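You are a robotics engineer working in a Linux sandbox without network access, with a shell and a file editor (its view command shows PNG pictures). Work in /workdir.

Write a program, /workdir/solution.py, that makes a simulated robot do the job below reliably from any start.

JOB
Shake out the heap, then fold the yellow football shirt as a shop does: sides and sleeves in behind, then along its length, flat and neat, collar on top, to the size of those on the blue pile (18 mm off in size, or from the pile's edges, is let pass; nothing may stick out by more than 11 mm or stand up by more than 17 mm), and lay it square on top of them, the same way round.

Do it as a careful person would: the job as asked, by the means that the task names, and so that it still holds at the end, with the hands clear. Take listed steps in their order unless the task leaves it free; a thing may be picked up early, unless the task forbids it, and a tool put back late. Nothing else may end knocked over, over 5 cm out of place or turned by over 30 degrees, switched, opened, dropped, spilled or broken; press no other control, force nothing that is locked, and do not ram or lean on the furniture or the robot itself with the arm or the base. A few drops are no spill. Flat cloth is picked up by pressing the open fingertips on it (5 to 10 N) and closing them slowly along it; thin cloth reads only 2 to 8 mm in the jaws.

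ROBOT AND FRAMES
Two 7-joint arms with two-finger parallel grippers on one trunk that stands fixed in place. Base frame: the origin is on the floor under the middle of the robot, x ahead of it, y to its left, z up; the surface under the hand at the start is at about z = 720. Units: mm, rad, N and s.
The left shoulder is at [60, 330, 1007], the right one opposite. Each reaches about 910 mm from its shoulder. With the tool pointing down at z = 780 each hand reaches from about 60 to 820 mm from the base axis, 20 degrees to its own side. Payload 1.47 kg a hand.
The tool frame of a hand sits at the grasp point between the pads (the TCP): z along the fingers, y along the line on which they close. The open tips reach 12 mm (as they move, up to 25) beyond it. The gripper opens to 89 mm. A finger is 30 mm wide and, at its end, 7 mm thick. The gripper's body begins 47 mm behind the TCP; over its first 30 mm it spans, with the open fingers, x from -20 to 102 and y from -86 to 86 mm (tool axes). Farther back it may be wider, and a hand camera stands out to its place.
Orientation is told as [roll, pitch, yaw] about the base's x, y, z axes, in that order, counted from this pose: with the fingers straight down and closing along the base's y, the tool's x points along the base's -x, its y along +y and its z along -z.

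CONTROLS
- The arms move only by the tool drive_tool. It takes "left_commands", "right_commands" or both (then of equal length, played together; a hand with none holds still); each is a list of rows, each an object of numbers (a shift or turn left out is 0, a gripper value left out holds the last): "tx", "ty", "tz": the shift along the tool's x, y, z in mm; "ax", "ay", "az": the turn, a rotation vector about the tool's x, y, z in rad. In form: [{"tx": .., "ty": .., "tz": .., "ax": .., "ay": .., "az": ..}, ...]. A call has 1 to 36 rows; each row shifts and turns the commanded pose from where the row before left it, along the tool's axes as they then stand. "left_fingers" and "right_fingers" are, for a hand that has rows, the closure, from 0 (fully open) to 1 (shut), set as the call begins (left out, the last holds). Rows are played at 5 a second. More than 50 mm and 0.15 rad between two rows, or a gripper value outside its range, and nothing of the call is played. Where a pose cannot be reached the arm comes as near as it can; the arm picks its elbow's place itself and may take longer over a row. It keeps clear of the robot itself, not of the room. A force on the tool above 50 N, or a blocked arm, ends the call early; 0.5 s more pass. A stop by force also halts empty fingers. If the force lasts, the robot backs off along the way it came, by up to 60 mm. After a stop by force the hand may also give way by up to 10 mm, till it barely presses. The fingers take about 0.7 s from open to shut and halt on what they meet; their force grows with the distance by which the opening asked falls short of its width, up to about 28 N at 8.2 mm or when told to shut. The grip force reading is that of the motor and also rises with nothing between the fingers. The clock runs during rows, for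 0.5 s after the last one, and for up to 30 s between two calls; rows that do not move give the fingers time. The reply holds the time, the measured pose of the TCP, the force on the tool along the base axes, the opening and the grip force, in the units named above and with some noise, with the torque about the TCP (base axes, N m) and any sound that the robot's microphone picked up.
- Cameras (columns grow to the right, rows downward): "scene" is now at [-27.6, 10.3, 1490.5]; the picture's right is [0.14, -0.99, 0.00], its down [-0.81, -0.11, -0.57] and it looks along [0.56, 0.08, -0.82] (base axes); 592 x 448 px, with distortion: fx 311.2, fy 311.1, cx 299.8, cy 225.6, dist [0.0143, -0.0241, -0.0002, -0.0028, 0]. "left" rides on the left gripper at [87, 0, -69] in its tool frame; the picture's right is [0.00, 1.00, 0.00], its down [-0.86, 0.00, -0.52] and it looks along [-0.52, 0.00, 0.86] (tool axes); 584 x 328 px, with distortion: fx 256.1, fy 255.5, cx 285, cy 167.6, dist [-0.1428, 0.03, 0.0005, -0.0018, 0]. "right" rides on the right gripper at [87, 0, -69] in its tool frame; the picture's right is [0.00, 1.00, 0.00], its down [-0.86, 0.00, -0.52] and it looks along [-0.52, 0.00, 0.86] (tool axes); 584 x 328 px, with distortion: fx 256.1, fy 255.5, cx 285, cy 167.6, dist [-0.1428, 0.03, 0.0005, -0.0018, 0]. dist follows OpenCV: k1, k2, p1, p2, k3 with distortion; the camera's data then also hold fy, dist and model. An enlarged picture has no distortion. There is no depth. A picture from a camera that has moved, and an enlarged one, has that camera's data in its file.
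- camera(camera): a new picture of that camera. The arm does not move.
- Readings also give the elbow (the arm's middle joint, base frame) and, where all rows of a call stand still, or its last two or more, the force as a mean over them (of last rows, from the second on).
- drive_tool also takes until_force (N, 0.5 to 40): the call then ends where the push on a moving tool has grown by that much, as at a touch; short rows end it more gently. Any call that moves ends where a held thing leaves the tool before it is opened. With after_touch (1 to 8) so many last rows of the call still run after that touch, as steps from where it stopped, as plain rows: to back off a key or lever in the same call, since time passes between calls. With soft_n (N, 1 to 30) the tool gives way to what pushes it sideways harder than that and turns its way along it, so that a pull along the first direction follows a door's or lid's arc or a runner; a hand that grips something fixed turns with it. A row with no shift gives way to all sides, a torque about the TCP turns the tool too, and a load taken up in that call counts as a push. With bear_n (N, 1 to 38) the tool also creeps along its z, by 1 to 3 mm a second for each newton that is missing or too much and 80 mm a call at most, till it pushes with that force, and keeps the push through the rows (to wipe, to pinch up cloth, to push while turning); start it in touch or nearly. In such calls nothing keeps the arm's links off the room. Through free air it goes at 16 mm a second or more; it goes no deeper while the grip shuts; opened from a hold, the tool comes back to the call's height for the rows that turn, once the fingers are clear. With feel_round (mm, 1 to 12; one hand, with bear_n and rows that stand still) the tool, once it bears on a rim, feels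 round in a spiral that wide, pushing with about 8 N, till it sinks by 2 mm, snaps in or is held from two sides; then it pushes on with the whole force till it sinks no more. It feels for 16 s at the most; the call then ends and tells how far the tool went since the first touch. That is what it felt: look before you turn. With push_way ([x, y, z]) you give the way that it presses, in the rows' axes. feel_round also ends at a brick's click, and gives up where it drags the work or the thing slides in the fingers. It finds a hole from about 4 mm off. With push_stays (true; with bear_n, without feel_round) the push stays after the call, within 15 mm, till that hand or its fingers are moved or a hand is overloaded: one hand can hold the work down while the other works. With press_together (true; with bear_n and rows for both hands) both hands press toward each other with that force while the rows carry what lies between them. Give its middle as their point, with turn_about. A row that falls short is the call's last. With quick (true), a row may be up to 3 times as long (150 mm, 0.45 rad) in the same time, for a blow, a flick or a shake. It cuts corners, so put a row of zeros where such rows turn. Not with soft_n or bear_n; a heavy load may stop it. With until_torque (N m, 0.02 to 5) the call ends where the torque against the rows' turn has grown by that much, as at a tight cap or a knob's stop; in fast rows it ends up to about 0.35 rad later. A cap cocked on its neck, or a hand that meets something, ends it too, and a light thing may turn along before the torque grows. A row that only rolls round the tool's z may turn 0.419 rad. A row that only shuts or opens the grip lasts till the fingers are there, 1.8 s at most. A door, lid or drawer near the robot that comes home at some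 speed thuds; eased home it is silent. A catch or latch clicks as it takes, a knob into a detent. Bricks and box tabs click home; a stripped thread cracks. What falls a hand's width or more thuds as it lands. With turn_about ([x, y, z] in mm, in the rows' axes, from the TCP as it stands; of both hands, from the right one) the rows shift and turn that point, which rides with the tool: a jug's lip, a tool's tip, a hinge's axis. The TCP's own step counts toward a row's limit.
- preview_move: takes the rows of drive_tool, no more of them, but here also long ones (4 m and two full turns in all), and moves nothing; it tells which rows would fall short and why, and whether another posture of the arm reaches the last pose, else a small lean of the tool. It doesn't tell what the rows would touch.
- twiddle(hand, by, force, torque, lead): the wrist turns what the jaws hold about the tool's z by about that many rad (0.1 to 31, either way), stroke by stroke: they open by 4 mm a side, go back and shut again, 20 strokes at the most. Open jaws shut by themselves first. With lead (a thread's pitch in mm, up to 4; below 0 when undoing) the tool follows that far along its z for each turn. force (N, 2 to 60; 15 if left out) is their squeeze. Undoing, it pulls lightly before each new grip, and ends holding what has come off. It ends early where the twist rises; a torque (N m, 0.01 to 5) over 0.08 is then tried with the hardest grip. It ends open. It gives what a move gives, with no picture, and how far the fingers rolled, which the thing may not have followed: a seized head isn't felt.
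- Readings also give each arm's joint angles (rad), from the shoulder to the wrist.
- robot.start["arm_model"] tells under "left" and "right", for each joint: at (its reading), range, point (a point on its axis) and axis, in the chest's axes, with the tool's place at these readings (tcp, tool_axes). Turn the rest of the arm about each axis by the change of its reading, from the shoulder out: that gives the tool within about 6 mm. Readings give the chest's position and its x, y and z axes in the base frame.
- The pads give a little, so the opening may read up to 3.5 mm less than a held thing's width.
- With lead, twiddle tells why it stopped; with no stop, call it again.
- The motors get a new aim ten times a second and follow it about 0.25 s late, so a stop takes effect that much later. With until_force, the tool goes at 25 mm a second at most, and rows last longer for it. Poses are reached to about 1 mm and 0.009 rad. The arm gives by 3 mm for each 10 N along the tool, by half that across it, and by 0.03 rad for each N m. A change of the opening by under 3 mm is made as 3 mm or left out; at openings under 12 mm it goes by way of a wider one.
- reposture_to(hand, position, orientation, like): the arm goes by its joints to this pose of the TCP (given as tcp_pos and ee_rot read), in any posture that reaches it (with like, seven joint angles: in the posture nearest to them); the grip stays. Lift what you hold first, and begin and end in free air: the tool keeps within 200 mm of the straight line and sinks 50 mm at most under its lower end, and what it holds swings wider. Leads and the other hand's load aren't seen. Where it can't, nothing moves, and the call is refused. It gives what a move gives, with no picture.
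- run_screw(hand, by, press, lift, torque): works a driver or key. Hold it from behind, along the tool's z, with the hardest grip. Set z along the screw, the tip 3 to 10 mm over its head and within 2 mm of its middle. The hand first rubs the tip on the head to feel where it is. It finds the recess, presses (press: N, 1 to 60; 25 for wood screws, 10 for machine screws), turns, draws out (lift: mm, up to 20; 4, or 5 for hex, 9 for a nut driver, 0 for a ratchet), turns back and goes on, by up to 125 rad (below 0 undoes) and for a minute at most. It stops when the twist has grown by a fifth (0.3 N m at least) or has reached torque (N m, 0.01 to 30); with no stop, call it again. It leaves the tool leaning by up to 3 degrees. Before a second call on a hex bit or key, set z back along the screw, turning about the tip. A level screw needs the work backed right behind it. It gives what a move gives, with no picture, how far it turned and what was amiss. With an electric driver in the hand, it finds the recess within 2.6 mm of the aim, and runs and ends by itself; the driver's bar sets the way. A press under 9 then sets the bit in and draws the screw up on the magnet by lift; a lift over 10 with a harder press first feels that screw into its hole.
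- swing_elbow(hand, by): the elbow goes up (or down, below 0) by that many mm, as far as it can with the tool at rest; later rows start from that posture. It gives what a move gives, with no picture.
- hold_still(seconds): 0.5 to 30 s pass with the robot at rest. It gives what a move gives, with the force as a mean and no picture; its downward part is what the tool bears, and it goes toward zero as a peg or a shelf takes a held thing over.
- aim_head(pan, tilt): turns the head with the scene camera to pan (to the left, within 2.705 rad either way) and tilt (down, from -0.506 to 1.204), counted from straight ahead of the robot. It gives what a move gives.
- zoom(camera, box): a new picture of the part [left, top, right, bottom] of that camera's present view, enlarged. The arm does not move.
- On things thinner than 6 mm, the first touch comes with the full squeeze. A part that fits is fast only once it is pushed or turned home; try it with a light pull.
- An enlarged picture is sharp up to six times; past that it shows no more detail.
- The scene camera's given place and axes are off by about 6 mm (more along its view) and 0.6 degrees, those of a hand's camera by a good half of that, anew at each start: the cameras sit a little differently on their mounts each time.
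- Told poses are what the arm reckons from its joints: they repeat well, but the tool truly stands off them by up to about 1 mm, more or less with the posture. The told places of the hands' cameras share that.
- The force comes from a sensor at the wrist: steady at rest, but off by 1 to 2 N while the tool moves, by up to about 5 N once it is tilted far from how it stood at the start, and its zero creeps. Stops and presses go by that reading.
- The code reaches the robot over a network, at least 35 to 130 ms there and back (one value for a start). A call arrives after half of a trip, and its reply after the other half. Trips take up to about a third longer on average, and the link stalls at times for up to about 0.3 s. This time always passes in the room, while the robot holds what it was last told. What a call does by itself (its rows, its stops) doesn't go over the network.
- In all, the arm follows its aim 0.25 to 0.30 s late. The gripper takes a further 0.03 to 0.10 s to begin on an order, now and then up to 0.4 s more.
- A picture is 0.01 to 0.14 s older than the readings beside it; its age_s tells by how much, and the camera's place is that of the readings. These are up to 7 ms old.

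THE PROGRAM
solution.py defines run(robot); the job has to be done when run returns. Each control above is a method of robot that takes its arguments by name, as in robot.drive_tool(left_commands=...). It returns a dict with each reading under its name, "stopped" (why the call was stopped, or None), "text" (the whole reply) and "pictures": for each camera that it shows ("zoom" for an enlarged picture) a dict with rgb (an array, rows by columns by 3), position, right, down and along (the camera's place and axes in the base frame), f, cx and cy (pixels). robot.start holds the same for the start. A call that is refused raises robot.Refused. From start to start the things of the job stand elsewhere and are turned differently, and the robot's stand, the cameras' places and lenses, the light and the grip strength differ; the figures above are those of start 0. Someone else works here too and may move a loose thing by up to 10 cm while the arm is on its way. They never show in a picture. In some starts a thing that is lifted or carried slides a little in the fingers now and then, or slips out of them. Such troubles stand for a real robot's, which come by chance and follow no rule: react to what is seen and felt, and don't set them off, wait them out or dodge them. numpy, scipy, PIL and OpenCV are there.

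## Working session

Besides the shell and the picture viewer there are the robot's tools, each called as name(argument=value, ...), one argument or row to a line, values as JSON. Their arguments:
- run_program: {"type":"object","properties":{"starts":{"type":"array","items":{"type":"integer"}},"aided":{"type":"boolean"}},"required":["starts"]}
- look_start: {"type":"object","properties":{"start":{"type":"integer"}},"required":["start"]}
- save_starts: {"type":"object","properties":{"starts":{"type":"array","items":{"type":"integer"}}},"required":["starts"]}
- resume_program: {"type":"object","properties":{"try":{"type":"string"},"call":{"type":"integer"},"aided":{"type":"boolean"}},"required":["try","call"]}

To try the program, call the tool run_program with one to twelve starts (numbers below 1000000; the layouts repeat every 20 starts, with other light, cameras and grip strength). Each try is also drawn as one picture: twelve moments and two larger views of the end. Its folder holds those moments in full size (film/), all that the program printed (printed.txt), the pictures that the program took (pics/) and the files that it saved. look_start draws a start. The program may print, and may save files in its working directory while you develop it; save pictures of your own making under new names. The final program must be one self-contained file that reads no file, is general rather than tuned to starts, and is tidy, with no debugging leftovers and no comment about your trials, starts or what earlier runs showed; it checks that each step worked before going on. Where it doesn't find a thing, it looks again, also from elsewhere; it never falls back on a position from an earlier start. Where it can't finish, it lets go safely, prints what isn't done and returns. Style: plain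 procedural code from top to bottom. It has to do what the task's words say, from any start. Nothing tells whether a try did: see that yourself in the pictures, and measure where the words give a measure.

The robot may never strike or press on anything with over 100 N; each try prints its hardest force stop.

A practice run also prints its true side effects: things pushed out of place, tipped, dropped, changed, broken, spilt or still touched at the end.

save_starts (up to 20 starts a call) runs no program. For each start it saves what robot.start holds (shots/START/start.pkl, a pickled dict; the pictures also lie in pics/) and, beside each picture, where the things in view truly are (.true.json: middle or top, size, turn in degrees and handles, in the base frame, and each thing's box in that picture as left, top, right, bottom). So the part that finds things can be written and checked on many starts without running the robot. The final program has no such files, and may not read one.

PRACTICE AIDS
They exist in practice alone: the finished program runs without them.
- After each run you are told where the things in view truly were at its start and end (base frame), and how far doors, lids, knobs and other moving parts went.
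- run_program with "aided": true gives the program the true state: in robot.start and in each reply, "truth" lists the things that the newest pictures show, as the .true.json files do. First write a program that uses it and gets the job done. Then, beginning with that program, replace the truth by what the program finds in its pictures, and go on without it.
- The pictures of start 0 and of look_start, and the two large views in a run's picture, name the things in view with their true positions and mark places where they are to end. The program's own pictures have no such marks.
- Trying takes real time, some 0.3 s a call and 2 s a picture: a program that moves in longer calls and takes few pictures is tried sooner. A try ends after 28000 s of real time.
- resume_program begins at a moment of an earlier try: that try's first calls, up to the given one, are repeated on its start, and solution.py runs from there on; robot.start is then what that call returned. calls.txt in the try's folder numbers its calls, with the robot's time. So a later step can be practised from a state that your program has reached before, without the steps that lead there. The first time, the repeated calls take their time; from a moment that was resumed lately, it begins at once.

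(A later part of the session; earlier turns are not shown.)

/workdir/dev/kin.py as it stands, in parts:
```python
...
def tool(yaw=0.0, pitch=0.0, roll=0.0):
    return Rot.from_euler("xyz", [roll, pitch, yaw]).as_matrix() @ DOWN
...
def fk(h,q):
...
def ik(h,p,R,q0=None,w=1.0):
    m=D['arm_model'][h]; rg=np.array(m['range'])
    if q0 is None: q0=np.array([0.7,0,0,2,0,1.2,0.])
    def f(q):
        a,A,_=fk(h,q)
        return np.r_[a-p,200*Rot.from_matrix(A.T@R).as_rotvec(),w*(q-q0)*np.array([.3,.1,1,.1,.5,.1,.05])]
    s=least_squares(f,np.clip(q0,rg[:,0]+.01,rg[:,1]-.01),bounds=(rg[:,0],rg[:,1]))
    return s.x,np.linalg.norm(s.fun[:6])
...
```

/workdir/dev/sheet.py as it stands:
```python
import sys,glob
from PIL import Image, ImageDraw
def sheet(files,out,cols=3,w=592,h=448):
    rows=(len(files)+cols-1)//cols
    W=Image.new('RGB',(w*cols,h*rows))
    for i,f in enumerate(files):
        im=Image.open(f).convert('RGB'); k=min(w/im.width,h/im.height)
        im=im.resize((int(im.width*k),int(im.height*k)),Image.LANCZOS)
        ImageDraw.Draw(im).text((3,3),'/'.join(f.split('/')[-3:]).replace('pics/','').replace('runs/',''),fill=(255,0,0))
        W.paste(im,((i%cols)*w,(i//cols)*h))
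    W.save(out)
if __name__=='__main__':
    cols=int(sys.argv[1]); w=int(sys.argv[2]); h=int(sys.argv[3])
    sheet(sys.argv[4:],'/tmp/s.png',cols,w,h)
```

View /tmp/s.png

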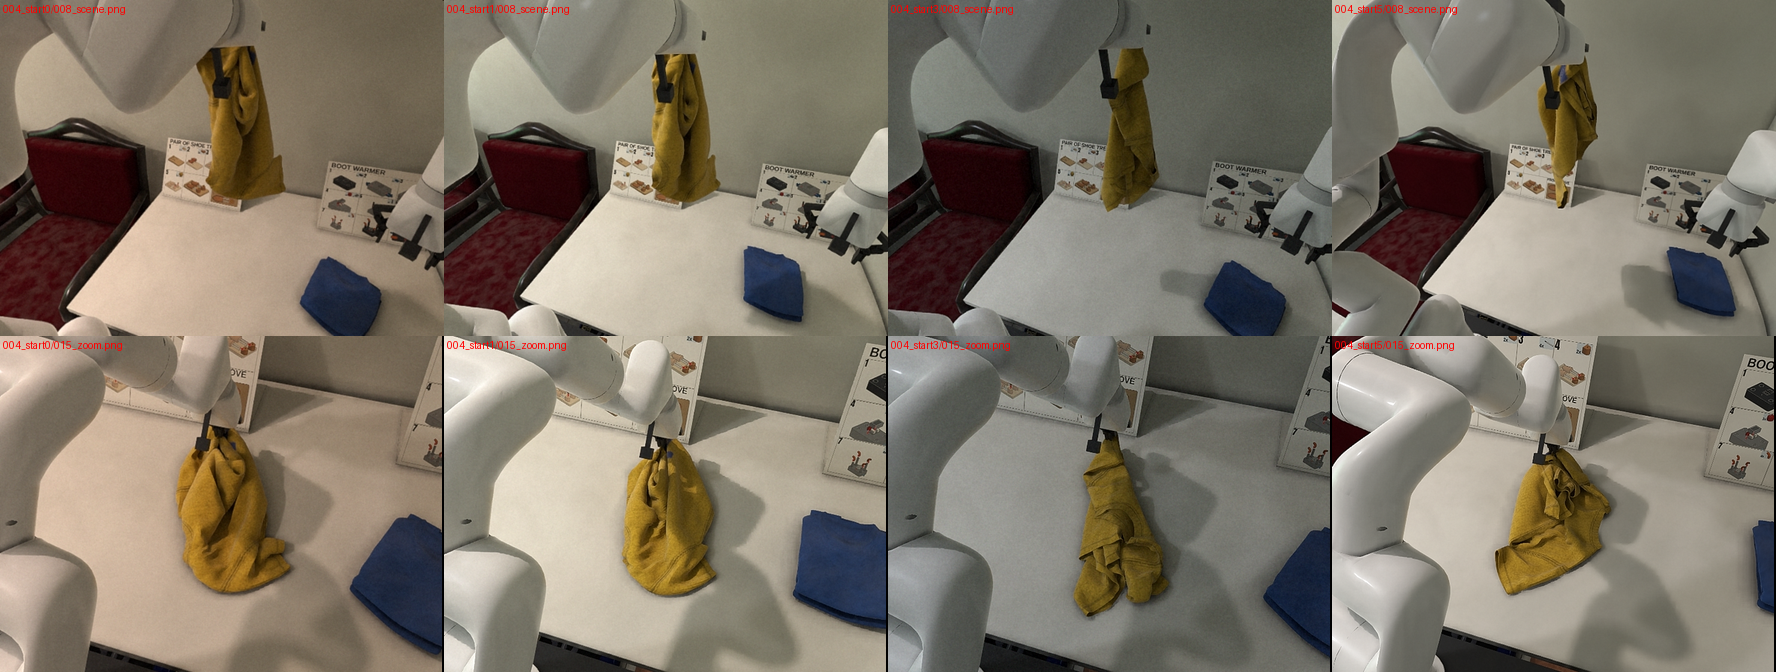

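```bash
cd /workdir/dev; sed -n 3,4p ../runs/004_start0/printed.txt; grep -h "^[bc] " ../runs/004_start[135]/printed.txt | sed 's/stopped.*|  *l/l/' | cut -c1-140
cat > base.py <<'E'
import cv2
import numpy as np
from scipy import ndimage
from scipy.spatial.transform import Rotation as Rot

HANDS = ("left", "right")
SHOULDER = {"left": np.array([60.0, 330.0, 1007.0]), "right": np.array([60.0, -330.0, 1007.0])}
DOWN = np.diag([-1.0, 1.0, -1.0])
TABLE = 720.0
S = {}


def unit(v):
    v = np.asarray(v, float)
    return v / max(np.linalg.norm(v), 1e-9)


def call(name, **args):
    r = getattr(S["robot"], name)(**args)
    if "left_tcp_pos" in r:
        S["last"] = r
    dbg_call(name, args, r)  #DBG
    return r


def tcp(h):
    return np.array(S["last"][h + "_tcp_pos"], float)


def frame(h):
    return Rot.from_euler("xyz", S["last"][h + "_ee_rot"]).as_matrix() @ DOWN


def upright(yaw):
    return Rot.from_euler("z", yaw).as_matrix() @ DOWN


def wrist_reach(h, p, R):
    """Distance from the shoulder to the wrist joint with the tool at this pose."""
    z = R[:, 2]
    v = p - 247.0 * z - SHOULDER[h]
    along = v @ z
    return np.hypot(along, np.linalg.norm(v - along * z) - 76.0)


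def leaned(h, p, yaw, axis=None):
    """The tool pointing down, leaning outward just as far as the arm needs to reach p."""
    out = unit((p - SHOULDER[h]) * [1, 1, 0])
    hinge = np.array([out[1], -out[0], 0.0])
    if axis is not None:
        hinge = np.array([axis[0], axis[1], 0.0]) * (1 if axis @ hinge[:2] >= 0 else -1)
    angles = np.arange(0, 1.6, 0.02)
    poses = Rot.from_rotvec(np.outer(angles, hinge)).as_matrix() @ upright(yaw)
    reach = np.array([wrist_reach(h, p, R) for R in poses])
    ok = np.nonzero(reach < 615)[0]
    return poses[ok[0] if len(ok) else np.argmin(reach)]


def play(paths, fingers=None, **options):
    """Drives the hands along equally long lists of poses, one row for each pose."""
    n = len(next(iter(paths.values())))
    for i in range(0, n, 36):
        args = {}
        for h, path in paths.items():
            p, R = tcp(h), frame(h)
            rows = []
            for q, Q in path[i:i + 36]:
                step = (*(R.T @ (q - p)), *Rot.from_matrix(R.T @ Q).as_rotvec())
                rows.append(dict(zip(("tx", "ty", "tz", "ax", "ay", "az"), map(float, step))))
                p, R = q, Q
            args[h + "_commands"] = rows
            if fingers and h in fingers:
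                args[h + "_fingers"] = float(fingers[h])
        r = call("drive_tool", **args, **options)
        if r["stopped"]:
            break
    return r


def split(h, R):
    """Splits an orientation into the yaw (unwrapped near the planned one) and the lean."""
    z = R[:, 2]
    hinge = np.cross([0, 0, -1.0], z)
    lean = unit(hinge) * np.arctan2(np.linalg.norm(hinge), -z[2])
    flat = Rot.from_rotvec(-lean).as_matrix() @ R @ DOWN
    yaw = np.arctan2(flat[1, 0], flat[0, 0])
    return S["yaw"][h] + (yaw - S["yaw"][h] + np.pi) % (2 * np.pi) - np.pi, lean


def move(*legs, step=45.0, turn=None, fingers=None, **options):
    """Each leg maps a hand to (place, yaw, lean); yaw None is kept, lean None is chosen by reach."""
    quick = step > 49
    turn = turn or (0.3 if quick else 0.13)
    now = {h: (tcp(h), *split(h, frame(h))) for leg in legs for h in leg}
    paths = {h: [] for h in now}
    for leg in legs:
        goal = dict(now)
        for h, g in leg.items():
            p, yaw, lean = (*g, None, None)[:3]
            p = np.array(p, float)
            yaw = now[h][1] if yaw is None else yaw
            S["yaw"][h] = yaw
            goal[h] = (p, yaw, split(h, leaned(h, p, yaw))[1] if lean is None else np.array(lean, float))
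        n = 1
        for h in now:
            (p, a, u), (q, b, v) = now[h], goal[h]
            n = max(n, int(np.ceil(np.linalg.norm(q - p) / step - 1e-6)),
                    int(np.ceil((abs(b - a) + np.linalg.norm(v - u)) / turn - 1e-6)))
        for h in now:
            for k in range(1, n + 1):
                p, yaw, lean = (a + (b - a) * k / n for a, b in zip(now[h], goal[h]))
                paths[h].append((p, Rot.from_rotvec(lean).as_matrix() @ upright(yaw)))
        now = goal
    if quick:
        options["quick"] = True
    return play(paths, fingers, **options)


def stay(hands, rows=1, fingers=None, **options):
    return play({h: [(tcp(h), frame(h))] * rows for h in hands}, fingers, **options)


def project(pic, points):
    d = np.asarray(points, float) - pic["position"]
    z = np.maximum(d @ pic["along"], 1.0)
    x, y = np.clip(d @ pic["right"] / z, -2, 2), np.clip(d @ pic["down"] / z, -2, 2)
    if pic.get("dist") is not None:
        k1, k2, p1, p2, k3 = pic["dist"]
        r2 = x * x + y * y
        k = 1 + r2 * (k1 + r2 * (k2 + r2 * k3))
        x, y = x * k + 2 * p1 * x * y + p2 * (r2 + 2 * x * x), y * k + p1 * (r2 + 2 * y * y) + 2 * p2 * x * y
    return np.stack([pic["f"] * x + pic["cx"], pic.get("fy", pic["f"]) * y + pic["cy"]], -1)


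CELL, X_TOP, Y_TOP, ROWS, COLS = 2.0, 900.0, 720.0, 400, 660


def to_table(rc):
    return np.array([X_TOP, Y_TOP]) - CELL * np.asarray(rc, float)


def to_cell(xy):
    return (np.array([X_TOP, Y_TOP]) - np.asarray(xy, float)) / CELL


GRID = to_table(np.stack(np.mgrid[:ROWS, :COLS], -1))


def top_view(pic, z):
    uv = project(pic, np.dstack([GRID, np.full((ROWS, COLS), z)])).astype(np.float32)
    return cv2.remap(pic["rgb"], uv[..., 0], uv[..., 1], cv2.INTER_LINEAR)


def yellow(rgb):
    r, g, b = cv2.split(cv2.GaussianBlur(rgb, (0, 0), 0.8).astype(np.float32))
    return (b < 0.52 * g) & (g > 0.58 * r) & (g < 1.1 * r) & (r > 25)


def largest(mask):
    labels, n = ndimage.label(mask)
    if n == 0:
        return mask
    return labels == 1 + np.argmax(np.bincount(labels.ravel())[1:])


def shirt_mask(view):
    return ndimage.binary_fill_holes(largest(ndimage.binary_opening(yellow(view))))

E
cat > dbg.py <<'E'
import time, json
from PIL import Image
T0 = time.time()
LOG = open('log.txt', 'w')
def log(*a):
    with np.printoptions(precision=2, suppress=True, linewidth=200):
        print(*a, file=LOG, flush=True)
def dbg_call(name, args, r):
    S['n'] = S.get('n', 0) + 1
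    if 'left_tcp_pos' not in r:
        log('  #%d' % S['n'], name, args); 
    else:
        a = {k: (len(v) if 'commands' in k else v) for k, v in args.items()}
        log('  #%d t=%.1f r=%.0f' % (S['n'], r['time'], time.time() - T0), name, a, 'STOP ' + r['stopped'][:110] if r['stopped'] else '')
        for h in HANDS:
            if h + '_commands' in args or args.get('hand') == h:
                log('       ', h[0], r[h + '_tcp_pos'], r[h + '_ee_rot'], 'F', r[h + '_ft_force'], 'o', r[h + '_opening'], 'q', r[h + '_joint angles'], 'e', r[h + '_elbow'])
        extra = [l for l in r['text'].split('\n') if not l.startswith(('time', 'left_', 'right_', 'chest', 'head', 'left joints', 'right joints', 'taken', 'stopped'))]
        if extra: log('        TEXT', extra)
    for t in r.get('truth', []) or []:
        if 'yellow' in t['name'] and name in ('camera', 'zoom'):
            S['truth'] = t
            log('        truth', t['own_corners'], 'neck', t['neck'], 'open', t['lies_open'], 'top', t['top_z'])
def dbg_save(tag, view, mask=None, pts=(), polys=()):
    S['k'] = S.get('k', 0) + 1
    Image.fromarray(view).save('v%02d_%s.png' % (S['k'], tag))
    im = np.ascontiguousarray(view.copy())
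    if mask is not None:
        cs, _ = cv2.findContours(mask.astype(np.uint8), cv2.RETR_EXTERNAL, cv2.CHAIN_APPROX_NONE)
        cv2.drawContours(im, cs, -1, (0, 255, 0), 1)
    for poly in polys:
        cv2.polylines(im, [np.round(to_cell(np.array(poly)[:, :2])[:, ::-1]).astype(np.int32)], True, (255, 0, 255), 1)
    for p in pts:
        r, c = to_cell(p[:2]); cv2.drawMarker(im, (int(c), int(r)), (255, 0, 0), cv2.MARKER_CROSS, 10, 2)
    if 'truth' in S:
        for nm, p in zip(('h', 'h', 's', 's', 'n'), S['truth']['own_corners'] + [S['truth']['neck']]):
            r, c = to_cell(p[:2]); cv2.circle(im, (int(c), int(r)), 2, (0, 255, 255), -1); cv2.putText(im, nm, (int(c) + 3, int(r)), 0, 0.5, (0, 255, 255), 1)
    Image.fromarray(im).save('m%02d_%s.png' % (S['k'], tag))
    log('saved', S['k'], tag)
def begin(robot):
    S.update(robot=robot, last=robot.start, yaw={h: -2.7 for h in HANDS})
    for h in HANDS:
        y = split(h, frame(h))[0]
        S['yaw'][h] = y
E
cat > e3.py <<'E'
PARK={'left':([300,560,1100],-1.57),'right':([380,-230,1080],-1.57)}
def look():
    move({'left':([tcp('left')[0],tcp('left')[1],max(tcp('left')[2],880)],)},{'left':([470,270,1330],-np.pi,[0,-0.35,0]),'right':PARK['right']},step=110,fingers={'left':0})
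    pic=call('camera',camera='left')['pictures']['left']
    view=top_view(pic,TABLE+4)
    return view,shirt_mask(view)
def jaw_yaw(h,d):
    yaw=np.arctan2(d[1],d[0])-np.pi/2
    return (yaw+0.3)%np.pi-np.pi-0.3
def pinch(spots,closure=0.55):
    up={h:([*p,max(tcp(h)[2]-200,860)],jaw_yaw(h,d)) for h,(p,d) in spots.items()}
    lean={h:split(h,leaned(h,np.array([*p,750.]),jaw_yaw(h,d),unit(d)))[1] for h,(p,d) in spots.items()}
    move(up,{h:([*p,800],None,lean[h]) for h,(p,d) in spots.items()},step=110,fingers={h:closure for h in spots})
    move({h:([*p,756],None,lean[h]) for h,(p,d) in spots.items()})
    stay(spots,2,bear_n=6)
    stay(spots,4,{h:1 for h in spots},bear_n=6)
def tip(mask,d):
    P=GRID[mask]; k=P@d
    t=P[k>k.max()-3].mean(0)
    near=P[np.linalg.norm(P-t,axis=1)<50]
    inward=unit(near.mean(0)-t)
    return t,inward
def lay(h):
    p=tcp(h)
    move({h:([p[0],p[1],900],)},{h:([450,90,1250],)},{h:([450,90,1420],)},step=90)
    move({h:([450,90,1330],)},{h:([450,560,790],)},step=60)
def release(hands):
    stay(hands,1,{h:0.4 for h in hands})
    move({h:(tcp(h)+[0,0,120],) for h in hands},step=60)
def run(robot):
    begin(robot)
    view,mask=look()
    P=GRID[mask]; c=P.mean(0)
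    t,inw=tip(mask,unit(P[np.argmax(np.linalg.norm(P-c,axis=1))]-c))
    dbg_save('heap',view,mask,[t])
    pinch({'left':(t+inw*15,inw)})
    lay('left'); release(['left'])
    view,mask=look()
    t,inw=tip(mask,np.array([0,-1.])); dbg_save('lay1',view,mask,[t])
    pinch({'left':(t+inw*15,inw)})
    lay('left'); release(['left'])
    view,mask=look()
    t,inw=tip(mask,np.array([0,-1.])); u,inu=tip(mask,np.array([0,1.])); dbg_save('lay2',view,mask,[t,u])
    pinch({'right':(t+inw*15,inw),'left':(u+inu*15,inu)})
    w=np.linalg.norm(tcp('left')-tcp('right'))
    both=lambda x,z,w:{'left':([x,250+w/2,z],),'right':([x,250-w/2,z],)}
    move({h:(tcp(h)+[0,0,150],) for h in HANDS},both(500,1250,w),step=60)
    for k in range(12):
        w+=20
        move(both(500,1250,w))
        f=S['last']['right_ft_force'][1]-S['last']['left_ft_force'][1]
        log('w',w,f)
        if f>5: break
    call('aim_head',pan=0.42,tilt=0.7)
    call('camera',camera='scene')
    w-=20
    move(both(300,1200,w),both(700,790,w),step=60)
    release(HANDS)
    view,mask=look(); dbg_save('fling',view,mask)
E
cat base.py dbg.py e3.py > ../solution.py
```

```text
b t=3.6 real=16 stopped in row 1 (left hand): the force on the tool changed by as much as was asked; the commanded pose now lies on the row's line, as far along as the tool got | l [436.5, 137.4, 753.5] [-0.009, -0.002, 0.169] F[0.0, 0.4, 2.3] o44.8 g0.1 | r [399.9, -249.8, 1099.7] [-0.002, -0.002, -0.499] F[-0.1, 0.0, -0.1] o88.8 g0.0 []
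c t=6.3 real=36 None | l [436.4, 137.7, 752.2] [-0.007, -0.002, 0.171] F[-0.7, -0.3, 6.7] o2.0 g27.8 | r [399.9, -249.8, 1099.7] [-0.002, -0.002, -0.497] F[0.0, -0.2, -0.2] o88.8 g0.0 []
b t=3.7 real=15 l [436.4, 137.8, 753.4] [-0.002, -0.002, 0.17] F[-0.5, -0.1, 2.4] o44.1 g0.3 | r [399.5, -249.8, 1100.2] [0.0, 0.0, -0.498] 
c t=6.5 real=33 None | l [436.9, 137.4, 752.0] [-0.007, -0.002, 0.168] F[-1.0, -0.6, 6.0] o2.1 g28.0 | r [399.6, -249.8, 1100.1] [0.0, 0.0, 
b t=4.5 real=19 l [484.7, -18.0, 753.2] [-0.002, 0.0, 0.168] F[0.0, -0.1, 2.5] o44.5 g0.0 | r [399.4, -250.1, 1099.7] [0.002, -0.002, -0.503
c t=7.2 real=36 None | l [484.3, -17.9, 752.2] [0.0, -0.002, 0.173] F[-1.2, 1.1, 5.9] o1.5 g27.4 | r [399.4, -250.0, 1099.8] [0.002, -0.002,
b t=4.2 real=14 l [485.2, -18.4, 752.8] [0.002, -0.003, 0.171] F[0.0, 0.2, 2.9] o44.8 g0.2 | r [399.8, -249.5, 1099.4] [-0.002, -0.002, -0.4
c t=6.3 real=31 None | l [484.9, -18.8, 752.8] [0.002, -0.005, 0.173] F[-0.4, 0.7, 5.6] o2.8 g28.4 | r [399.8, -249.5, 1099.4] [-0.002, -0.0
```

run_program(
  starts=[0,1,2,3,4,5,6,11],
  aided=true,
)

```text
start 0: the program ran to its end; ended at 57 s after 46 calls; force stops 0; side effects: none; picture: runs/005_start0/film.png
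truly, at the start (base frame, mm): yellow football shirt middle [451.0, 50.0, 755.0], its own corners (two of the hem, then the upper outer ends) [[532.0, 45.0, 722.0], [456.0, 27.0, 721.0], [434.0, 148.0, 721.0], [512.0, -23.0, 723.0]], the middle of its top edge [360.0, 103.0, 721.0], 17% lying open; folded blue shirt middle [477.0, -218.0, 751.0], turned -115.0 degrees; folded blue shirt middle [471.0, -220.0, 730.0], turned -118.0 degrees
truly, at the end (base frame, mm): yellow football shirt middle [450.0, 51.0, 747.0], its own corners (two of the hem, then the upper outer ends) [[503.0, 24.0, 721.0], [482.0, 156.0, 721.0], [356.0, 99.0, 721.0], [464.0, 8.0, 732.0]], the middle of its top edge [450.0, 33.0, 734.0], 20% lying open

start 1: the program ran to its end; ended at 61 s after 46 calls; force stops 0; side effects: none; picture: runs/005_start1/film.png
truly, at the start (base frame, mm): yellow football shirt middle [451.0, 50.0, 755.0], its own corners (two of the hem, then the upper outer ends) [[532.0, 45.0, 722.0], [456.0, 27.0, 721.0], [434.0, 148.0, 721.0], [512.0, -23.0, 723.0]], the middle of its top edge [360.0, 103.0, 721.0], 17% lying open; folded blue shirt middle [509.0, -215.0, 751.0], turned -93.0 degrees; folded blue shirt middle [506.0, -226.0, 730.0], turned -95.0 degrees
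truly, at the end (base frame, mm): yellow football shirt middle [454.0, 130.0, 750.0], its own corners (two of the hem, then the upper outer ends) [[471.0, 168.0, 721.0], [437.0, 175.0, 731.0], [505.0, 201.0, 721.0], [461.0, 43.0, 721.0]], the middle of its top edge [433.0, 90.0, 723.0], 20% lying open

start 2: the program ran to its end; ended at 60 s after 46 calls; force stops 0; side effects: none; picture: runs/005_start2/film.png
truly, at the start (base frame, mm): yellow football shirt middle [451.0, 50.0, 755.0], its own corners (two of the hem, then the upper outer ends) [[532.0, 45.0, 722.0], [456.0, 27.0, 721.0], [434.0, 148.0, 721.0], [512.0, -23.0, 723.0]], the middle of its top edge [360.0, 103.0, 721.0], 17% lying open; folded blue shirt middle [458.0, -218.0, 751.0], turned -99.0 degrees; folded blue shirt middle [455.0, -232.0, 730.0], turned -101.0 degrees
truly, at the end (base frame, mm): yellow football shirt middle [320.0, 307.0, 743.0], its own corners (two of the hem, then the upper outer ends) [[391.0, 352.0, 726.0], [382.0, 465.0, 722.0], [417.0, 224.0, 734.0], [294.0, 171.0, 721.0]], the middle of its top edge [218.0, 204.0, 730.0], 28% lying open

start 3: the program ran to its end; ended at 61 s after 46 calls; force stops 0; side effects: none; picture: runs/005_start3/film.png
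truly, at the start (base frame, mm): yellow football shirt middle [469.0, 70.0, 755.0], its own corners (two of the hem, then the upper outer ends) [[388.0, 74.0, 722.0], [464.0, 93.0, 721.0], [486.0, -28.0, 721.0], [408.0, 143.0, 723.0]], the middle of its top edge [560.0, 17.0, 721.0], 17% lying open; folded blue shirt middle [458.0, -282.0, 751.0], turned -118.0 degrees; folded blue shirt middle [453.0, -283.0, 730.0], turned -121.0 degrees
truly, at the end (base frame, mm): yellow football shirt middle [429.0, 61.0, 743.0], its own corners (two of the hem, then the upper outer ends) [[459.0, 32.0, 726.0], [391.0, 88.0, 730.0], [445.0, 12.0, 721.0], [347.0, 104.0, 726.0]], the middle of its top edge [525.0, 99.0, 722.0], 23% lying open

start 4: the program ran to its end; ended at 65 s after 46 calls; force stops 0; side effects: none; picture: runs/005_start4/film.png
truly, at the start (base frame, mm): yellow football shirt middle [469.0, 70.0, 755.0], its own corners (two of the hem, then the upper outer ends) [[388.0, 74.0, 722.0], [464.0, 93.0, 721.0], [486.0, -28.0, 721.0], [408.0, 143.0, 723.0]], the middle of its top edge [560.0, 17.0, 721.0], 17% lying open; folded blue shirt middle [462.0, -209.0, 751.0], turned -65.0 degrees; folded blue shirt middle [464.0, -216.0, 730.0], turned -68.0 degrees
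truly, at the end (base frame, mm): yellow football shirt middle [358.0, 357.0, 749.0], its own corners (two of the hem, then the upper outer ends) [[332.0, 364.0, 722.0], [269.0, 327.0, 722.0], [419.0, 259.0, 721.0], [338.0, 427.0, 721.0]], the middle of its top edge [382.0, 346.0, 721.0], 19% lying open

start 5: the program ran to its end; ended at 60 s after 46 calls; force stops 0; side effects: none; picture: runs/005_start5/film.png
truly, at the start (base frame, mm): yellow football shirt middle [469.0, 70.0, 755.0], its own corners (two of the hem, then the upper outer ends) [[388.0, 74.0, 722.0], [464.0, 93.0, 721.0], [486.0, -28.0, 721.0], [408.0, 143.0, 723.0]], the middle of its top edge [560.0, 17.0, 721.0], 17% lying open; folded blue shirt middle [530.0, -375.0, 751.0], turned -88.0 degrees; folded blue shirt middle [528.0, -382.0, 730.0], turned -91.0 degrees
truly, at the end (base frame, mm): yellow football shirt middle [358.0, 106.0, 741.0], its own corners (two of the hem, then the upper outer ends) [[340.0, 225.0, 722.0], [369.0, 21.0, 721.0], [374.0, -144.0, 739.0], [401.0, 233.0, 721.0]], the middle of its top edge [379.0, 5.0, 722.0], 25% lying open

start 6: the program ran to its end; ended at 63 s after 46 calls; force stops 0; side effects: none; picture: runs/005_start6/film.png
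truly, at the start (base frame, mm): yellow football shirt middle [469.0, 70.0, 755.0], its own corners (two of the hem, then the upper outer ends) [[388.0, 74.0, 722.0], [464.0, 93.0, 721.0], [486.0, -28.0, 721.0], [408.0, 143.0, 723.0]], the middle of its top edge [560.0, 17.0, 721.0], 17% lying open; folded blue shirt middle [490.0, -333.0, 751.0], turned -107.0 degrees; folded blue shirt middle [486.0, -342.0, 730.0], turned -109.0 degrees
truly, at the end (base frame, mm): yellow football shirt middle [424.0, 63.0, 749.0], its own corners (two of the hem, then the upper outer ends) [[417.0, 54.0, 735.0], [509.0, 12.0, 729.0], [475.0, 108.0, 721.0], [402.0, -12.0, 721.0]], the middle of its top edge [371.0, 143.0, 724.0], 22% lying open

start 11: the program ran to its end; ended at 57 s after 46 calls; force stops 0; side effects: none; picture: runs/005_start11/film.png
truly, at the start (base frame, mm): yellow football shirt middle [451.0, 50.0, 755.0], its own corners (two of the hem, then the upper outer ends) [[532.0, 45.0, 722.0], [456.0, 27.0, 721.0], [434.0, 148.0, 721.0], [512.0, -23.0, 723.0]], the middle of its top edge [360.0, 103.0, 721.0], 17% lying open; folded blue shirt middle [471.0, -205.0, 751.0], turned -74.0 degrees; folded blue shirt middle [474.0, -206.0, 730.0], turned -77.0 degrees
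truly, at the end (base frame, mm): yellow football shirt middle [457.0, 69.0, 750.0], its own corners (two of the hem, then the upper outer ends) [[511.0, 136.0, 722.0], [482.0, 127.0, 730.0], [413.0, 124.0, 721.0], [551.0, 24.0, 721.0]], the middle of its top edge [423.0, 36.0, 722.0], 19% lying open
```

```bash
cd /workdir/runs; cut -c1-210 005_start0/log.txt | head -60; python3 ../dev/sheet.py 4 440 267 005_start[0135]/m0*.png
```

```text
  #1 t=2.3 r=2 drive_tool {'left_commands': 13, 'left_fingers': 0.0, 'right_commands': 13, 'quick': True} 
        l [440.2, 226.3, 1162.1] [0.136, -0.04, -1.295] F [0.2, 0.1, 0.1] o 88.8 q [2.749, -1.489, -0.391, 1.7, -1.415, 2.691, -3.058] e [334.1, 421.0, 1078.9]
        r [414.0, -174.9, 1053.0] [0.005, 0.002, -0.79] F [-0.1, 0.2, -0.3] o 88.8 q [0.588, -0.323, -0.15, 2.117, -0.045, 1.339, -1.897] e [27.9, -360.9, 1301.0]
        TEXT ['left hand out of reach, approached as far as the arm can: row 7 (row 7: joint 7 at its end (1 is at the shoulder); short by 25.0 mm and 0.262 rad)']
  #2 camera {'camera': 'left'}
        truth [[532.0, 45.0, 722.0], [456.0, 27.0, 721.0], [434.0, 148.0, 721.0], [512.0, -23.0, 723.0]] neck [360.0, 103.0, 721.0] open 0.17 top 848.0
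saved 1 heap
  #3 t=4.1 r=4 drive_tool {'left_commands': 9, 'left_fingers': 0.55, 'quick': True} 
        l [440.1, 227.1, 1162.4] [0.138, -0.039, -1.302] F [0.5, 0.2, 0.1] o 40.0 q [2.775, -1.499, -0.368, 1.7, -1.436, 2.717, -3.061] e [336.1, 416.3, 1076.9]
        TEXT ['left hand out of reach, approached as far as the arm can: row 1 (row 1: joint 7 at its end (1 is at the shoulder); short by 30.0 mm and 0.244 rad)']
  #4 t=6.4 r=5 drive_tool {'left_commands': 10} 
        l [434.4, 163.5, 866.6] [0.032, -0.005, -1.297] F [0.0, 0.0, 0.1] o 40.0 q [2.269, -1.84, -1.161, 2.304, -1.538, 2.051, -3.063] e [282.1, 520.0, 950.0]
        TEXT ['left hand out of reach, approached as far as the arm can: row 8 (row 8: joint 7 at its end (1 is at the shoulder); short by 30.0 mm and 0.0 rad)']
  #5 t=7.4 r=6 drive_tool {'left_commands': 2, 'bear_n': 6} 
        l [434.2, 163.5, 860.6] [0.032, -0.005, -1.295] F [0.0, 0.0, 0.0] o 40.0 q [2.26, -1.845, -1.176, 2.311, -1.55, 2.04, -3.065] e [280.1, 521.0, 947.0]
  #6 t=9.1 r=7 drive_tool {'left_commands': 4, 'left_fingers': 1.0, 'bear_n': 6} 
        l [434.0, 163.8, 856.9] [0.031, -0.007, -1.288] F [-0.2, 0.0, -0.4] o 0.0 q [2.271, -1.89, -1.166, 2.318, -1.581, 2.077, -3.06] e [280.1, 517.0, 935.0]
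        TEXT ['left hand out of reach, approached as far as the arm can: row 2 (row 2: joint 7 at its end (1 is at the shoulder); short by 0.0 mm and 0.0 rad)']
  #7 t=11.1 r=8 drive_tool {'left_commands': 8, 'quick': True} 
        l [446.4, 98.8, 1206.5] [0.023, -0.031, -1.288] F [0.2, 0.0, -0.1] o 0.0 q [3.06, -1.23, -0.539, 1.237, -1.515, 2.604, -3.06] e [321.9, 325.1, 1147.0]
        TEXT ['left hand out of reach, approached as far as the arm can: row 5 (row 5: joint 1, 7 at its end (1 is at the shoulder); short by 46.0 mm and 0.0 rad)']
  #8 t=11.9 r=9 drive_tool {'left_commands': 15, 'quick': True} 
        l [444.2, 98.6, 1215.4] [0.036, -0.05, -1.28] F [0.2, -0.2, -0.1] o 0.0 q [3.054, -1.21, -0.536, 1.234, -1.517, 2.594, -3.058] e [319.0, 326.1, 1153.1]
        TEXT ['left hand out of reach, approached as far as the arm can: row 1 (row 1: joint 1, 7 at its end (1 is at the shoulder); short by 32.0 mm and 0.07 rad)']
  #9 t=13.4 r=11 drive_tool {'left_commands': 1, 'left_fingers': 0.4} 
        l [444.2, 98.4, 1215.4] [0.039, -0.051, -1.28] F [0.1, 0.0, -0.1] o 53.2 q [3.054, -1.21, -0.536, 1.234, -1.515, 2.594, -3.058] e [319.0, 326.1, 1153.1]
  #10 t=14.2 r=11 drive_tool {'left_commands': 2, 'quick': True} 
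        l [443.2, 98.4, 1220.6] [0.045, -0.061, -1.279] F [0.1, -0.1, 0.0] o 53.2 q [3.051, -1.199, -0.532, 1.23, -1.517, 2.587, -3.061] e [318.1, 327.2, 1156.1]
        TEXT ['left hand out of reach, approached as far as the arm can: row 1 (row 1: joint 1, 7 at its end (1 is at the shoulder); short by 55.0 mm and 0.122 rad)']
  #11 t=15.3 r=12 drive_tool {'left_commands': 9, 'left_fingers': 0.0, 'right_commands': 9, 'quick': True} 
        l [440.6, 98.9, 1219.7] [0.031, -0.037, -1.277] F [0.1, -0.1, -0.2] o 88.8 q [3.06, -1.185, -0.545, 1.204, -1.503, 2.602, -3.056] e [315.9, 324.1, 1158.9]
        r [409.2, -181.2, 1056.7] [0.003, 0.002, -0.881] F [-0.1, 0.1, -0.1] o 88.8 q [0.571, -0.342, -0.143, 2.124, -0.047, 1.354, -1.815] e [22.0, -363.0, 1299.9]
        TEXT ['left hand out of reach, approached as far as the arm can: row 2 (row 2: joint 1, 7 at its end (1 is at the shoulder); short by 25.0 mm and 0.227 rad)']
  #12 camera {'camera': 'left'}
        truth [[532.0, 45.0, 722.0], [456.0, 27.0, 721.0], [434.0, 148.0, 721.0], [512.0, -23.0, 723.0]] neck [360.0, 103.0, 721.0] open 0.17 top 848.0
saved 2 lay1
  #13 t=17.2 r=15 drive_tool {'left_commands': 9, 'left_fingers': 0.55, 'quick': True} 
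        l [440.4, 99.1, 1218.6] [0.031, -0.036, -1.29] F [0.1, 0.0, -0.1] o 39.6 q [3.058, -1.19, -0.545, 1.211, -1.499, 2.601, -3.065] e [316.9, 323.8, 1158.0]
        TEXT ['left hand out of reach, approached as far as the arm can: row 1 (row 1: joint 1, 7 at its end (1 is at the shoulder); short by 33.0 mm and 0.262 rad)']
  #14 t=20.1 r=23 drive_tool {'left_commands': 11} 
        l [479.2, -33.4, 756.0] [-0.004, 0.002, -1.283] F [0.0, 0.0, 0.6] o 39.6 q [2.822, -1.663, -1.513, 1.777, -1.646, 1.648, -2.972] e [353.8, 372.0, 983.1]
  #15 t=21.1 r=32 drive_tool {'left_commands': 2, 'bear_n': 6} 
        l [479.0, -33.9, 751.9] [-0.002, -0.002, -1.283] F [-0.4, -0.1, 2.5] o 39.6 q [2.819, -1.667, -1.52, 1.78, -1.653, 1.639, -2.972] e [353.0, 372.9, 981.1]
  #16 t=24.0 r=69 drive_tool {'left_commands': 4, 'left_fingers': 1.0, 'bear_n': 6} 
        l [479.4, -33.5, 751.0] [0.0, -0.003, -1.288] F [0.7, -0.5, 5.7] o 4.1 q [2.817, -1.665, -1.524, 1.782, -1.655, 1.632, -2.976] e [352.9, 373.2, 982.2]
  #17 t=26.1 r=97 drive_tool {'left_commands': 10, 'quick': True} 
        l [455.0, 66.5, 1182.9] [0.021, -0.022, -1.283] F [0.0, 0.0, -0.7] o 4.1 q [3.058, -1.23, -0.66, 1.243, -1.478, 2.499, -3.06] e [324.1, 319.9, 1144.1]
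        TEXT ['left hand out of reach, approached as far as the arm can: row 7 (row 7: joint 1, 7 at its end (1 is at the shoulder); short by 69.0 mm and 0.0 rad)']
  #18 t=27.1 r=105 drive_tool {'left_commands': 15, 'quick': True} 
        l [453.1, 68.2, 1194.4] [0.035, -0.042, -1.281] F [0.2, -0.1, -0.7] o 4.1 q [3.051, -1.208, -0.651, 1.237, -1.475, 2.492, -3.065] e [320.9, 321.9, 1149.9]
        TEXT ['left hand out of reach, approached as far as the arm can: row 1 (row 1: joint 1, 7 at its end (1 is at the shoulder); short by 38.0 mm and 0.07 rad)']
  #19 t=28.4 r=120 drive_tool {'left_commands': 1, 'left_fingers': 0.4} 
        l [453.2, 68.3, 1194.4] [0.033, -0.044, -1.281] F [0.3, -0.1, -0.1] o 53.2 q [3.049, -1.208, -0.651, 1.237, -1.475, 2.492, -3.063] e [320.9, 321.9, 1149.9]
  #20 t=29.3 r=126 drive_tool {'left_commands': 2, 'quick': True} 
        l [451.5, 68.2, 1204.8] [0.051, -0.064, -1.276] F [0.1, -0.5, 0.3] o 53.2 q [3.06, -1.197, -0.625, 1.232, -1.499, 2.498, -3.061] e [319.2, 320.0, 1153.9]
        TEXT ['left hand out of reach, approached as far as the arm can: row 1 (row 1: joint 1, 7 at its end (1 is at the shoulder); short by 49.0 mm and 0.105 rad)']
  #21 t=30.3 r=128 drive_tool {'left_commands': 9, 'left_fingers': 0.0, 'right_commands': 9, 'quick': True} 
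        l [448.9, 69.9, 1203.6] [0.028, -0.035, -1.274] F [0.1, -0.2, 0.0] o 88.8 q [3.074, -1.182, -0.639, 1.194, -1.484, 2.519, -3.061] e [316.9, 316.1, 1156.9]
        r [405.9, -188.0, 1059.7] [0.002, 0.002, -0.967] F [-0.1, 0.0, -0.2] o 88.8 q [0.552, -0.363, -0.136, 2.135, -0.047, 1.367, -1.738] e [17.1, -365.1, 1298.9]
        TEXT ['left hand out of reach, approached as far as the arm can: row 2 (row 2: joint 1, 7 at its end (1 is at the shoulder); short by 29.0 mm and 0.227 rad)']
```

View /tmp/s.png

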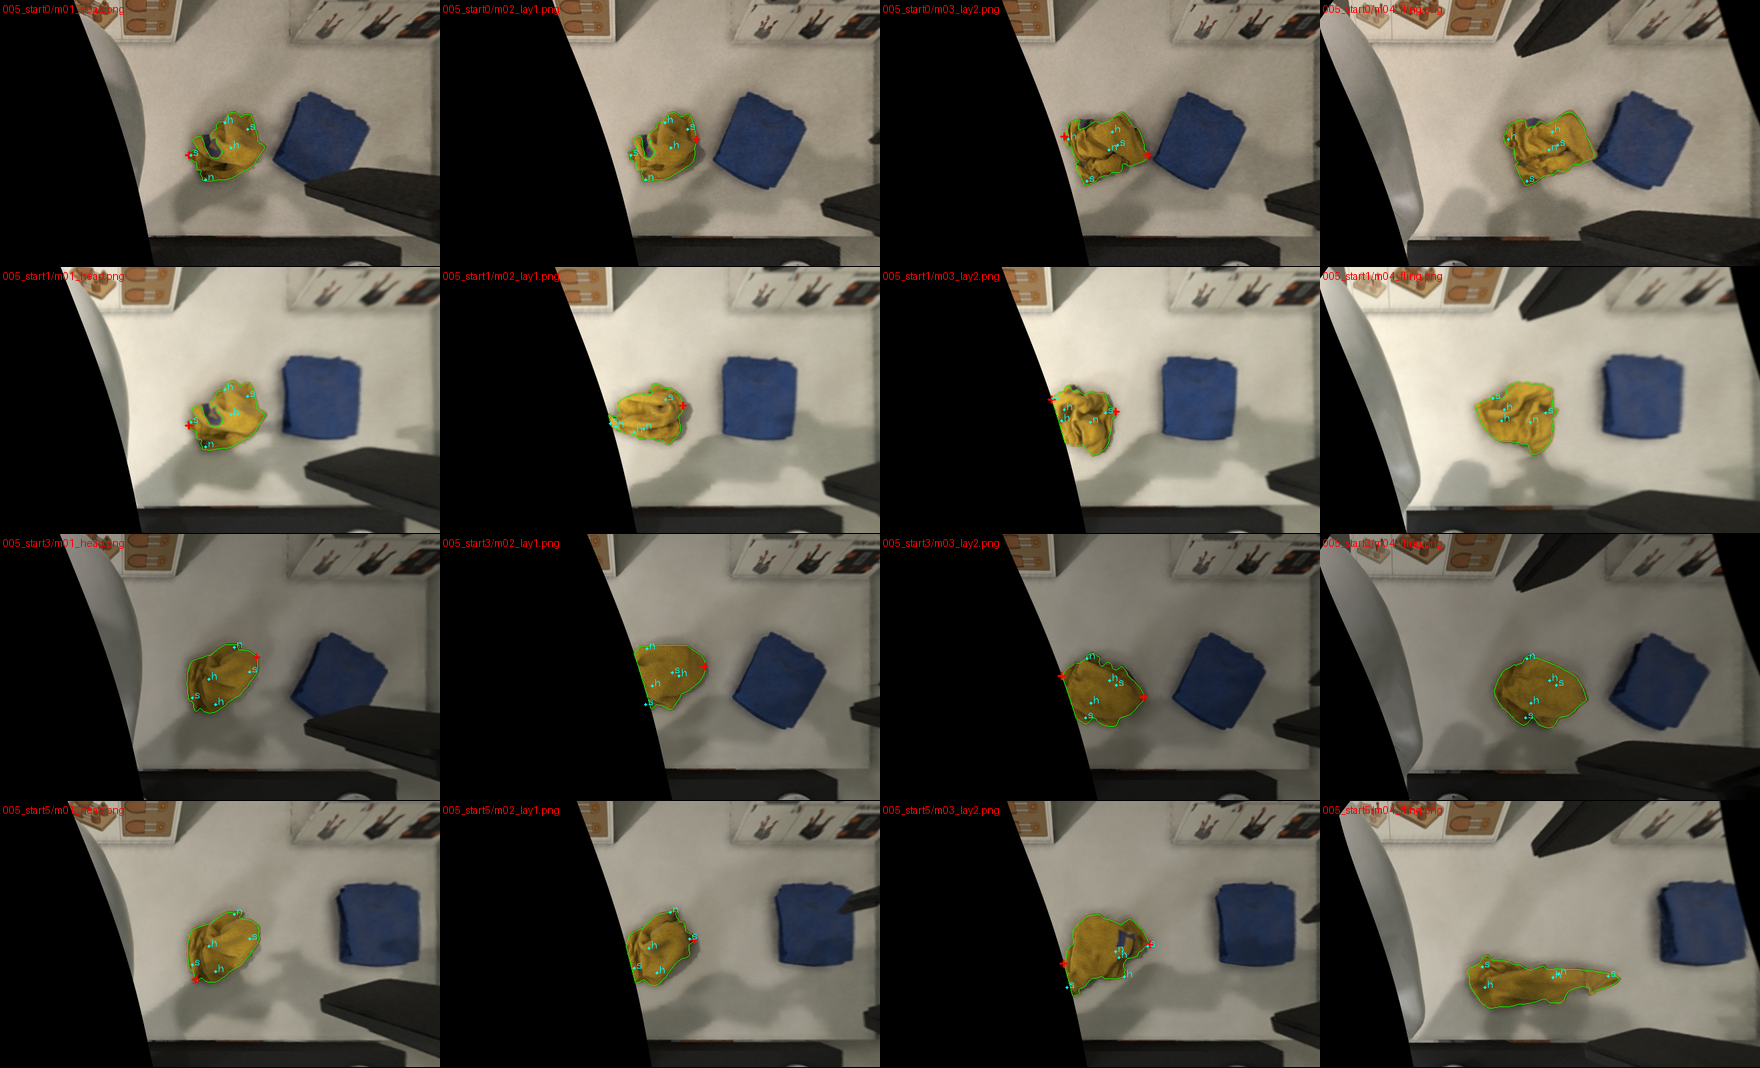

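```bash
cd /workdir/dev; python3 -c "
from kin import *
np.set_printoptions(precision=2,suppress=True)
def lean(l,yaw): return Rot.from_rotvec(l).as_matrix()@tool(yaw)
for h,p,R in [('left',[470,270,1330],lean([0,-.35,0],np.pi)),('left',[470,270,1380],lean([0,-.35,0],np.pi)),('right',[380,-230,1080],tool(-1.57)),('right',[400,-250,1080],tool(-3.14)),('left',[450,90,750],tool(1.57)),('left',[250,500,750],tool(1.57)),('left',[250,300,750],tool(1.57)),('right',[250,0,750],tool(-1.57)),('right',[700,0,750],tool(-1.57))]:
    q,e=ik(h,np.array(p,float),R,np.array([0.3,0,0,2,0,1.2,0.]))
    print(h,p,q,round(e,1),fk(h,q)[2][3])
"; grep -h -A2 "#4[0-9]" ../runs/005_start5/log.txt | cut -c1-200 | tail -22
```

```text
left [470, 270, 1330] [ 0.19 -0.19 -0.01  1.27 -0.07  1.72  0.17] 0.0 [  55.4   331.29 1304.6 ]
left [470, 270, 1380] [ 0.2   0.01 -0.01  0.82 -0.07  1.96  0.15] 0.0 [ 115.8   319.32 1299.16]
right [380, -230, 1080] [ 0.3  -0.48 -0.    2.18 -0.    1.45 -1.27] 0.0 [ -25.92 -357.05 1290.69]
right [400, -250, 1080] [ 0.24 -0.44 -0.01  2.14 -0.    1.44  0.23] 0.0 [ -14.22 -348.48 1294.65]
left [450, 90, 750] [ 0.53  0.36  0.02  2.29 -0.02  0.49 -1.01] 0.0 [ 190.97  251.96 1262.62]
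left [250, 500, 750] [-0.67 -0.14 -0.07  3.01 -0.04  0.28 -2.28] 0.0 [  65.16  338.78 1304.46]
left [250, 300, 750] [ 0.68 -0.48 -0.91  3.16 -0.94  0.47 -0.87] 0.1 [   3.44  428.28 1282.19]
right [250, 0, 750] [ 0.98  0.18  0.06  2.58 -0.03  0.38 -0.5 ] 0.0 [ 115.64 -241.07 1285.54]
right [700, 0, 750] [ 0.47  1.28  0.    0.64 -0.    1.22 -1.09] 0.0 [ 322.91 -194.72 1041.15]
  #40 t=54.7 r=333 aim_head {'pan': 0.42, 'tilt': 0.7} 
  #41 camera {'camera': 'scene'}
        truth [[465.0, 160.0, 847.0], [459.0, 81.0, 873.0], [505.0, 54.0, 1208.0], [421.0, 255.0, 830.0]] neck [472.0, 61.0, 966.0] open 0.13 top 1226.0
  #42 t=56.3 r=343 drive_tool {'left_commands': 16, 'right_commands': 16, 'quick': True} 
        l [365.1, 376.5, 1136.8] [-0.004, 0.007, -1.307] F [0.0, -0.7, -0.5] o 4.4 q [2.318, -1.585, -0.337, 1.824, -0.967, 2.738, -3.053] e [272.1, 534.1, 1053.0]
        r [365.7, 30.7, 1209.6] [0.117, 0.037, -1.157] F [0.5, 0.6, -0.3] o 2.4 q [0.229, -0.021, 0.635, 1.386, -0.005, 1.651, -1.117] e [88.0, -291.1, 1301.0]
--
  #43 t=57.7 r=353 drive_tool {'left_commands': 1, 'left_fingers': 0.4, 'right_commands': 1, 'right_fingers': 0.4} 
        l [365.6, 376.0, 1136.7] [-0.004, 0.007, -1.309] F [0.0, -0.2, -0.2] o 53.6 q [2.32, -1.585, -0.339, 1.824, -0.967, 2.738, -3.054] e [273.0, 533.2, 1053.0]
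        r [365.4, 30.7, 1209.4] [0.119, 0.037, -1.157] F [0.5, 0.1, -0.1] o 53.6 q [0.229, -0.023, 0.635, 1.389, -0.005, 1.649, -1.117] e [87.0, -291.9, 1300.9]
  #44 t=58.5 r=357 drive_tool {'left_commands': 2, 'right_commands': 2, 'quick': True} 
        l [365.8, 376.2, 1141.2] [-0.006, 0.007, -1.309] F [0.2, -0.3, -0.1] o 53.6 q [2.321, -1.569, -0.337, 1.806, -0.967, 2.738, -3.058] e [272.1, 532.0, 1057.0]
        r [366.6, 31.0, 1269.0] [0.218, 0.1, -1.15] F [1.4, 0.1, -0.6] o 53.6 q [0.225, -0.03, 0.623, 1.248, 0.016, 1.679, -1.126] e [86.0, -292.9, 1300.9]
--
  #45 t=59.5 r=358 drive_tool {'left_commands': 9, 'left_fingers': 0.0, 'right_commands': 9, 'quick': True} 
        l [365.3, 376.3, 1141.2] [0.005, 0.0, -1.309] F [0.0, -0.1, 0.1] o 88.8 q [2.32, -1.574, -0.328, 1.817, -0.974, 2.737, -3.061] e [271.9, 532.9, 1056.0]
        r [367.8, -1.3, 1246.4] [0.186, 0.094, -1.197] F [0.6, 0.1, -0.1] o 53.6 q [0.18, -0.147, 0.548, 1.417, 0.099, 1.642, -1.187] e [57.0, -302.7, 1303.0]
--
  #46 camera {'camera': 'left'}
        truth [[340.0, 225.0, 722.0], [369.0, 21.0, 721.0], [374.0, -144.0, 739.0], [401.0, 233.0, 721.0]] neck [379.0, 5.0, 722.0] open 0.25 top 779.0
saved 4 fling
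```

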